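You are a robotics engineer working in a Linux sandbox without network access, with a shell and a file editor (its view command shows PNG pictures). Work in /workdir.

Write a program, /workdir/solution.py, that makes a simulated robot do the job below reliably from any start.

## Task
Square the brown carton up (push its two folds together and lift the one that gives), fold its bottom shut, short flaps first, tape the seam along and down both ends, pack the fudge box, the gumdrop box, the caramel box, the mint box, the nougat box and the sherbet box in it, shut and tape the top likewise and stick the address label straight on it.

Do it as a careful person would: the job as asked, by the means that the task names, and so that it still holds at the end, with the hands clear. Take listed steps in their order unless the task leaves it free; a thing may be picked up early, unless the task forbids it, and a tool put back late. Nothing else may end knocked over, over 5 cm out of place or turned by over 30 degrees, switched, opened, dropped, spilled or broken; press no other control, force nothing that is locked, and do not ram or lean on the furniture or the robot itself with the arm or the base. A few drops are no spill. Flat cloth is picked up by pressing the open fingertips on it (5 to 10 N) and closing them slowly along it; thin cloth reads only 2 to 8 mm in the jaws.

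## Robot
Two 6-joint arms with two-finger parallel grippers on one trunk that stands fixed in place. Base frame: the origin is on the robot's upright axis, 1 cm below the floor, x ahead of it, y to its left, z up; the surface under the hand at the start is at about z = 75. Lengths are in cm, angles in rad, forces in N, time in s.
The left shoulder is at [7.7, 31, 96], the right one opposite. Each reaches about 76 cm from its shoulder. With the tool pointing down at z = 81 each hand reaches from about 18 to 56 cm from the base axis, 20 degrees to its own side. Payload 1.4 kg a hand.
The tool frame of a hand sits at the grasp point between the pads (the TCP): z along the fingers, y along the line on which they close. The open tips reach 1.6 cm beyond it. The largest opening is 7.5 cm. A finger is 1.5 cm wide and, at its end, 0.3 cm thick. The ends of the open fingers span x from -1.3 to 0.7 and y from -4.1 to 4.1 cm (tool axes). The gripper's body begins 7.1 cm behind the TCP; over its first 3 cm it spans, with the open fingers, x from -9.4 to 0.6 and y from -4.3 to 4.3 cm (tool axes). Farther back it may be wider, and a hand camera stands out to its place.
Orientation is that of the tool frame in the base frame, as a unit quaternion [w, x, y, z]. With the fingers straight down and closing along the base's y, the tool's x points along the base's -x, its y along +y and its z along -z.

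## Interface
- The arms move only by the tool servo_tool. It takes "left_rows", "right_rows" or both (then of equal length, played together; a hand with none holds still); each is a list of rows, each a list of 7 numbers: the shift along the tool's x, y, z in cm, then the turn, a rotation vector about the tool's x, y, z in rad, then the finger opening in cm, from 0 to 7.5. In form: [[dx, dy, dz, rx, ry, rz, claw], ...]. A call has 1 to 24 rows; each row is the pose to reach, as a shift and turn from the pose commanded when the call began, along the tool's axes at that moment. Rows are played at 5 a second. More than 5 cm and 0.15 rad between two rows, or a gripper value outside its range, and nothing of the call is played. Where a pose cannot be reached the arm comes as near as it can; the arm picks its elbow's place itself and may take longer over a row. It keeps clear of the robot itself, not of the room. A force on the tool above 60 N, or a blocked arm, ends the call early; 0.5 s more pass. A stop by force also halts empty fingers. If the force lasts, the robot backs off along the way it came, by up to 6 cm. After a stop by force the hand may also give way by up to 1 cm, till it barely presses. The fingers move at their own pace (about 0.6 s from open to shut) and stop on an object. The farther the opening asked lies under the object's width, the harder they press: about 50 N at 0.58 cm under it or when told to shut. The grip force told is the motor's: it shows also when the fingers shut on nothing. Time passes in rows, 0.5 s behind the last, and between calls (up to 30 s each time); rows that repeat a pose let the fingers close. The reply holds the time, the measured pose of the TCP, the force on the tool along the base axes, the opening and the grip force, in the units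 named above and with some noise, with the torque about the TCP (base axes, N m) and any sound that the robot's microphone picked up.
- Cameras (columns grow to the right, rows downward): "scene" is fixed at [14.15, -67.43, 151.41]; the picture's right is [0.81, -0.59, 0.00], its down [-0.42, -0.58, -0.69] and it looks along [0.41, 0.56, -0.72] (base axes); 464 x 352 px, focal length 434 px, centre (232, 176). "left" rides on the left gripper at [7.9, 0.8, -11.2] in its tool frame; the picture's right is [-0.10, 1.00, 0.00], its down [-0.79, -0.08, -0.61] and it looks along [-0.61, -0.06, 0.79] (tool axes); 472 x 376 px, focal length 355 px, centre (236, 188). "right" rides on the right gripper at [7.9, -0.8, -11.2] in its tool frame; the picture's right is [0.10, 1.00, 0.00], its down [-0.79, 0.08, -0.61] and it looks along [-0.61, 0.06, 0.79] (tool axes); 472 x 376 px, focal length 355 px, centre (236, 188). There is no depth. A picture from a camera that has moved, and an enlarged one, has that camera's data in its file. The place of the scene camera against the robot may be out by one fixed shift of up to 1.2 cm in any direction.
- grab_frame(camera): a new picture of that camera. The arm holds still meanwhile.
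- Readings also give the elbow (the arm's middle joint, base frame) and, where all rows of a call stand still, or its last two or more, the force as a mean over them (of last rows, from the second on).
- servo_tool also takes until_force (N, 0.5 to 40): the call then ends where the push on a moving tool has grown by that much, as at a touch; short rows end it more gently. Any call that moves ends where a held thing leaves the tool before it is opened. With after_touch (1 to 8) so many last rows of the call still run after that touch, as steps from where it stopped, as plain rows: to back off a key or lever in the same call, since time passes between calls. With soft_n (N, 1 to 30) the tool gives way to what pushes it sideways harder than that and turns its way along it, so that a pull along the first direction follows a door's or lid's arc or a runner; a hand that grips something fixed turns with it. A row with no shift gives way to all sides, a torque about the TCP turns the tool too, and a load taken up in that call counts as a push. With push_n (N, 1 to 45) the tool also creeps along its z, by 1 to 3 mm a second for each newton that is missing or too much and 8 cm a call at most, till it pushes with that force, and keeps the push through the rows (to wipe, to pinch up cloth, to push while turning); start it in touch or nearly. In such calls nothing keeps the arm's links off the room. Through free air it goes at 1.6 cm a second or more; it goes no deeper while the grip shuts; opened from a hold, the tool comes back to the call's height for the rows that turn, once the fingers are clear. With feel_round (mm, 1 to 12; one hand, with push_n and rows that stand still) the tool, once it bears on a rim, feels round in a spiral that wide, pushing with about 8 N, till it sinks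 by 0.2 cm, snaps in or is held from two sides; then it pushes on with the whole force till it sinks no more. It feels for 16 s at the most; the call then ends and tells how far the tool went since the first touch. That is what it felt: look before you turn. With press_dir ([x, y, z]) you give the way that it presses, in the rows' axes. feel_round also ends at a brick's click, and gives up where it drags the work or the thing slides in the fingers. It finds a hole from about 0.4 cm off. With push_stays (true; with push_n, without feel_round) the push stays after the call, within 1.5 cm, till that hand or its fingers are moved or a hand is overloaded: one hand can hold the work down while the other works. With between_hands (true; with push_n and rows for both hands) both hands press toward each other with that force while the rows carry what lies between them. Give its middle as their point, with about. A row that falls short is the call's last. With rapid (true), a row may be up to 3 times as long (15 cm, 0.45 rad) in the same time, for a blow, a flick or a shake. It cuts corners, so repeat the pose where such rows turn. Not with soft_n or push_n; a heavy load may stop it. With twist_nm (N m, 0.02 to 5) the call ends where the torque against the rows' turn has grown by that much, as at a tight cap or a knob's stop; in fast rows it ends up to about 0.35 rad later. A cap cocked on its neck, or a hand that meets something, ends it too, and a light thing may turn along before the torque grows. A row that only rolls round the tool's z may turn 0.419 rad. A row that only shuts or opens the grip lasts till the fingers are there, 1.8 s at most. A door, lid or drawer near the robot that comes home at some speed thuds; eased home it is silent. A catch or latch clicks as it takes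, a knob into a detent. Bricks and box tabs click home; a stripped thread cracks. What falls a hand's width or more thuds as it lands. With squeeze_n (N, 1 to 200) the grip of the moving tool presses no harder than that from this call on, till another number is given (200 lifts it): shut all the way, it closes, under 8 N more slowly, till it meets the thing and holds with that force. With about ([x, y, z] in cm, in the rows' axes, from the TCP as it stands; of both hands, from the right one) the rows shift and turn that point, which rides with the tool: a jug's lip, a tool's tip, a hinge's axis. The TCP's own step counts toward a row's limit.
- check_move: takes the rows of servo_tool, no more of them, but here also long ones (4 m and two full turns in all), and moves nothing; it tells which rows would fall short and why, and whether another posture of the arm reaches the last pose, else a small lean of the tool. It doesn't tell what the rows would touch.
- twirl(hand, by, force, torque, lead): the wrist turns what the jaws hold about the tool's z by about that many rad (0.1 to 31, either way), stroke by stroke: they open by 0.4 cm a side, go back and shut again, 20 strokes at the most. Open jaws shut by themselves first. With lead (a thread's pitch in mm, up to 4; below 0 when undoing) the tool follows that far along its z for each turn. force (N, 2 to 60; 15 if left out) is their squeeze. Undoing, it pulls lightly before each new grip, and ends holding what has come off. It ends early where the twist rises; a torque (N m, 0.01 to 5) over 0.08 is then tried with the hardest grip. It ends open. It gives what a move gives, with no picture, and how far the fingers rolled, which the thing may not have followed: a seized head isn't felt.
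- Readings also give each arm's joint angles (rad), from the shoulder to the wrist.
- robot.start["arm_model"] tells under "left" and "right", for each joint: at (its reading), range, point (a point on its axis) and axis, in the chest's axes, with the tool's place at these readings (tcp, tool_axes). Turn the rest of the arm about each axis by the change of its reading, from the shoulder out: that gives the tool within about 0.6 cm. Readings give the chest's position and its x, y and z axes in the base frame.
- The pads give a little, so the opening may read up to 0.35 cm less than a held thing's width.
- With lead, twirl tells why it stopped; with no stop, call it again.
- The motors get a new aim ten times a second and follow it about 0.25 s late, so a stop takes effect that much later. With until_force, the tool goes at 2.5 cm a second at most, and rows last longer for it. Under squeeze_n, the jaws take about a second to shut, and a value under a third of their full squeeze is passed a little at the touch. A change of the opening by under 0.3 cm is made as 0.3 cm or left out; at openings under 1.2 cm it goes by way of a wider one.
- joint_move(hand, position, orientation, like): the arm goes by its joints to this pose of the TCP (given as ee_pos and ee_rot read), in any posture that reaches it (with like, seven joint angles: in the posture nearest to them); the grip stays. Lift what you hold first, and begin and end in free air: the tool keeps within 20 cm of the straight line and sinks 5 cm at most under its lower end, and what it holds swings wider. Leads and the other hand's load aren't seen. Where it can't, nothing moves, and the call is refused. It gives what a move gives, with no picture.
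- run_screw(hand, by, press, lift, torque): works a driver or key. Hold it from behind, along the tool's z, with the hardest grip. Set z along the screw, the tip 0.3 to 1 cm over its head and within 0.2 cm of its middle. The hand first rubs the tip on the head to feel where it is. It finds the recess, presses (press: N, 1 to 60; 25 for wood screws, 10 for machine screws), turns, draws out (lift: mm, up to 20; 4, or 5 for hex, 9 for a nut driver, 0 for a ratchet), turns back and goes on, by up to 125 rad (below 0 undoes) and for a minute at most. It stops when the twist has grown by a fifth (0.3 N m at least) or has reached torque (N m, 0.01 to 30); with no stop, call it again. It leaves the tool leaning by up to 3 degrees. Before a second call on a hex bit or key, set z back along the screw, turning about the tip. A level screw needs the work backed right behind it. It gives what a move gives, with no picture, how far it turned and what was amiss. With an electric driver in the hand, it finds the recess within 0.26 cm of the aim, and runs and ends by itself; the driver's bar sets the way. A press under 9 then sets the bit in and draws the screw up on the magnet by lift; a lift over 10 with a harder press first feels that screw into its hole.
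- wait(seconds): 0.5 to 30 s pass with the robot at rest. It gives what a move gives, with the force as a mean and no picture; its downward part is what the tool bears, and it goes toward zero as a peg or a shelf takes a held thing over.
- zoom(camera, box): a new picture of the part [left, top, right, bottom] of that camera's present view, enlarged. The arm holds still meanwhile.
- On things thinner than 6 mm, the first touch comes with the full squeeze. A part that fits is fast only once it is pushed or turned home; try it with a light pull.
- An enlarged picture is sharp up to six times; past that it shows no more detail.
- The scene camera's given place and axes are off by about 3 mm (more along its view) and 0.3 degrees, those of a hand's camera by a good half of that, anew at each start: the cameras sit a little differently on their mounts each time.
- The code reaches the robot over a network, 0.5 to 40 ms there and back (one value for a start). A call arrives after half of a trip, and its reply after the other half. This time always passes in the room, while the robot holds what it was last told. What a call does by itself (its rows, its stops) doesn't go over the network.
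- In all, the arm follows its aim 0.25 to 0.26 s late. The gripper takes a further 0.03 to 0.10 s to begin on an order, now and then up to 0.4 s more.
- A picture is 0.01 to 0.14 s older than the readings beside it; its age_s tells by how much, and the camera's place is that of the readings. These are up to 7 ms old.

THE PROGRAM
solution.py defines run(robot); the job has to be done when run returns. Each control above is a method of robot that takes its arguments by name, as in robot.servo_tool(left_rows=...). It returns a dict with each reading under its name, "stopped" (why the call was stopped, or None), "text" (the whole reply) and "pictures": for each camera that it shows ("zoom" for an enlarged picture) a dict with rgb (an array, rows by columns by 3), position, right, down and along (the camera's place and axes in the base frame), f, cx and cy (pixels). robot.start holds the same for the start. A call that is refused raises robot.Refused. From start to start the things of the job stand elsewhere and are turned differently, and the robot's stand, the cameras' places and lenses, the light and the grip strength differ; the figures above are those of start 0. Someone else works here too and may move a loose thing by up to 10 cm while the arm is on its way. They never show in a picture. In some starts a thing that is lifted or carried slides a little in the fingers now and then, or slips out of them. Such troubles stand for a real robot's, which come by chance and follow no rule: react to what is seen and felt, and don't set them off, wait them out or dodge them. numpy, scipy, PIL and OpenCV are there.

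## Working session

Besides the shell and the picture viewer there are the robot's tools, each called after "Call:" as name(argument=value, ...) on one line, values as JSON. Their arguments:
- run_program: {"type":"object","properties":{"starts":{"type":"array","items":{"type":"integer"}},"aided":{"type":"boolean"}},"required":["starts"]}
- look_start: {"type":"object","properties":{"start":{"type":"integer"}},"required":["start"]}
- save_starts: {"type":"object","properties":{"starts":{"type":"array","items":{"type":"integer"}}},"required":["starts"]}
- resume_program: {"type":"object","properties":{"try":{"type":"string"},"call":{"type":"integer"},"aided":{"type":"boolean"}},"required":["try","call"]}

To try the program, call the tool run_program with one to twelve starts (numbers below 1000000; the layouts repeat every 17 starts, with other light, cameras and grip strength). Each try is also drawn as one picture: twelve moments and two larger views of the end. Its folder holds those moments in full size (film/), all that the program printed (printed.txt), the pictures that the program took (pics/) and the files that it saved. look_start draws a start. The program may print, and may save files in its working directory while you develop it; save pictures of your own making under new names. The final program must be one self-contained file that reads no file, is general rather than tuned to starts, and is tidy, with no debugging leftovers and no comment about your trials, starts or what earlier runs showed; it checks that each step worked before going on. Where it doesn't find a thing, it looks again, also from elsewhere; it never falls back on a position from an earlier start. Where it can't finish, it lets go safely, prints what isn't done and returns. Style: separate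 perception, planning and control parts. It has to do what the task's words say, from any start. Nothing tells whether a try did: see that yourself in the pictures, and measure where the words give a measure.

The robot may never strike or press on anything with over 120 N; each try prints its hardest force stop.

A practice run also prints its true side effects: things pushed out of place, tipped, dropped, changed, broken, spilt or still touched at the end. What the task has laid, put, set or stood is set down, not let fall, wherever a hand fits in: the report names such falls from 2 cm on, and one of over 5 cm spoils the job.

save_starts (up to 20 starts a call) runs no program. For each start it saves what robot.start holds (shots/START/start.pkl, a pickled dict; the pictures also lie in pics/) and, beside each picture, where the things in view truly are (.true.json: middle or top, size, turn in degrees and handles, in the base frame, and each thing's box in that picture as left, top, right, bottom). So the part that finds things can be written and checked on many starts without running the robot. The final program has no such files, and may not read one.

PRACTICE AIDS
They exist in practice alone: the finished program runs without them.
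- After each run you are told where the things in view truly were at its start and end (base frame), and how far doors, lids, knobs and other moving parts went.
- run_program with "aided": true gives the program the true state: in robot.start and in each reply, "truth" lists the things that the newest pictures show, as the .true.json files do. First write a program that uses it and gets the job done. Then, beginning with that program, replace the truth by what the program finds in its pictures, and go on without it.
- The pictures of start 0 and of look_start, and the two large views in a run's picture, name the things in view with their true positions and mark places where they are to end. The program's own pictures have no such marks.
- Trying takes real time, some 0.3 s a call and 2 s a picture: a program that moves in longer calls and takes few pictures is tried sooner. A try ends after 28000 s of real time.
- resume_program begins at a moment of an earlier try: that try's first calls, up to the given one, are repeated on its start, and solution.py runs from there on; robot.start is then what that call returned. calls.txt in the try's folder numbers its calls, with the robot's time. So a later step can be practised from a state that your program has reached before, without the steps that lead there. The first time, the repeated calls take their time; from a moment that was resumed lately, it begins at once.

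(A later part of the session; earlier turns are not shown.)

View /workdir/tmp/m.png

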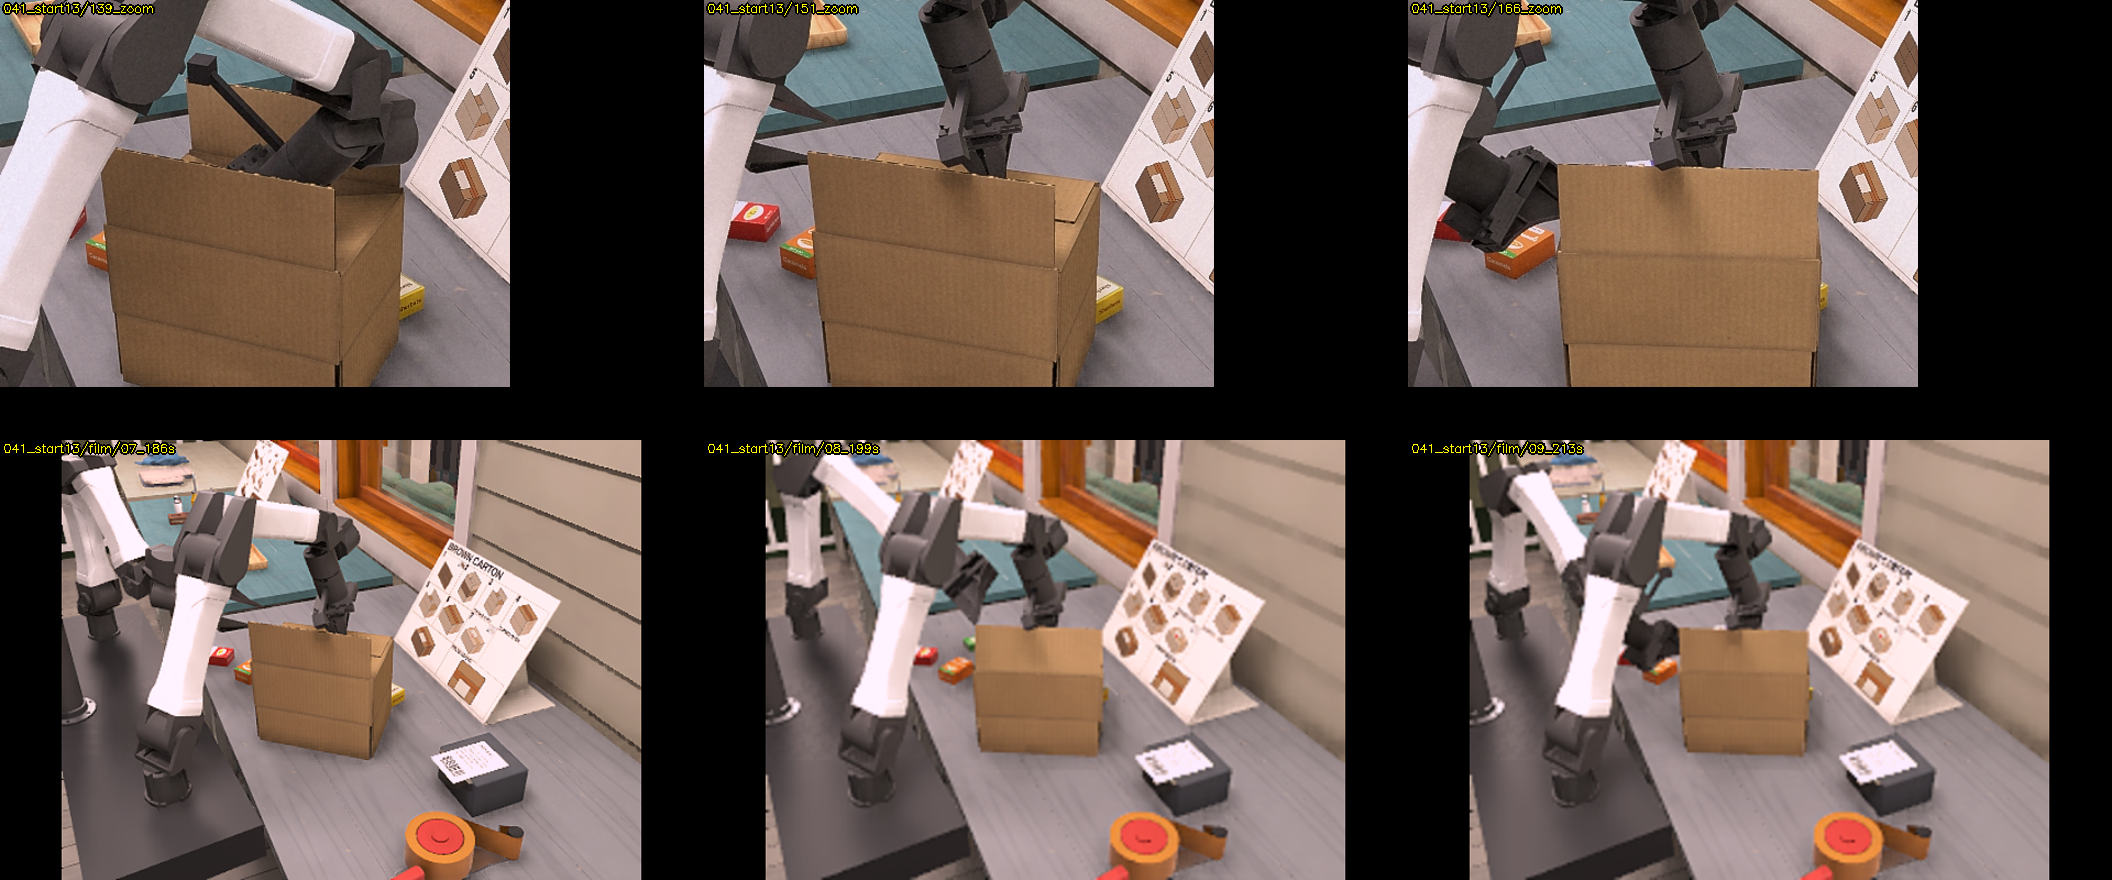

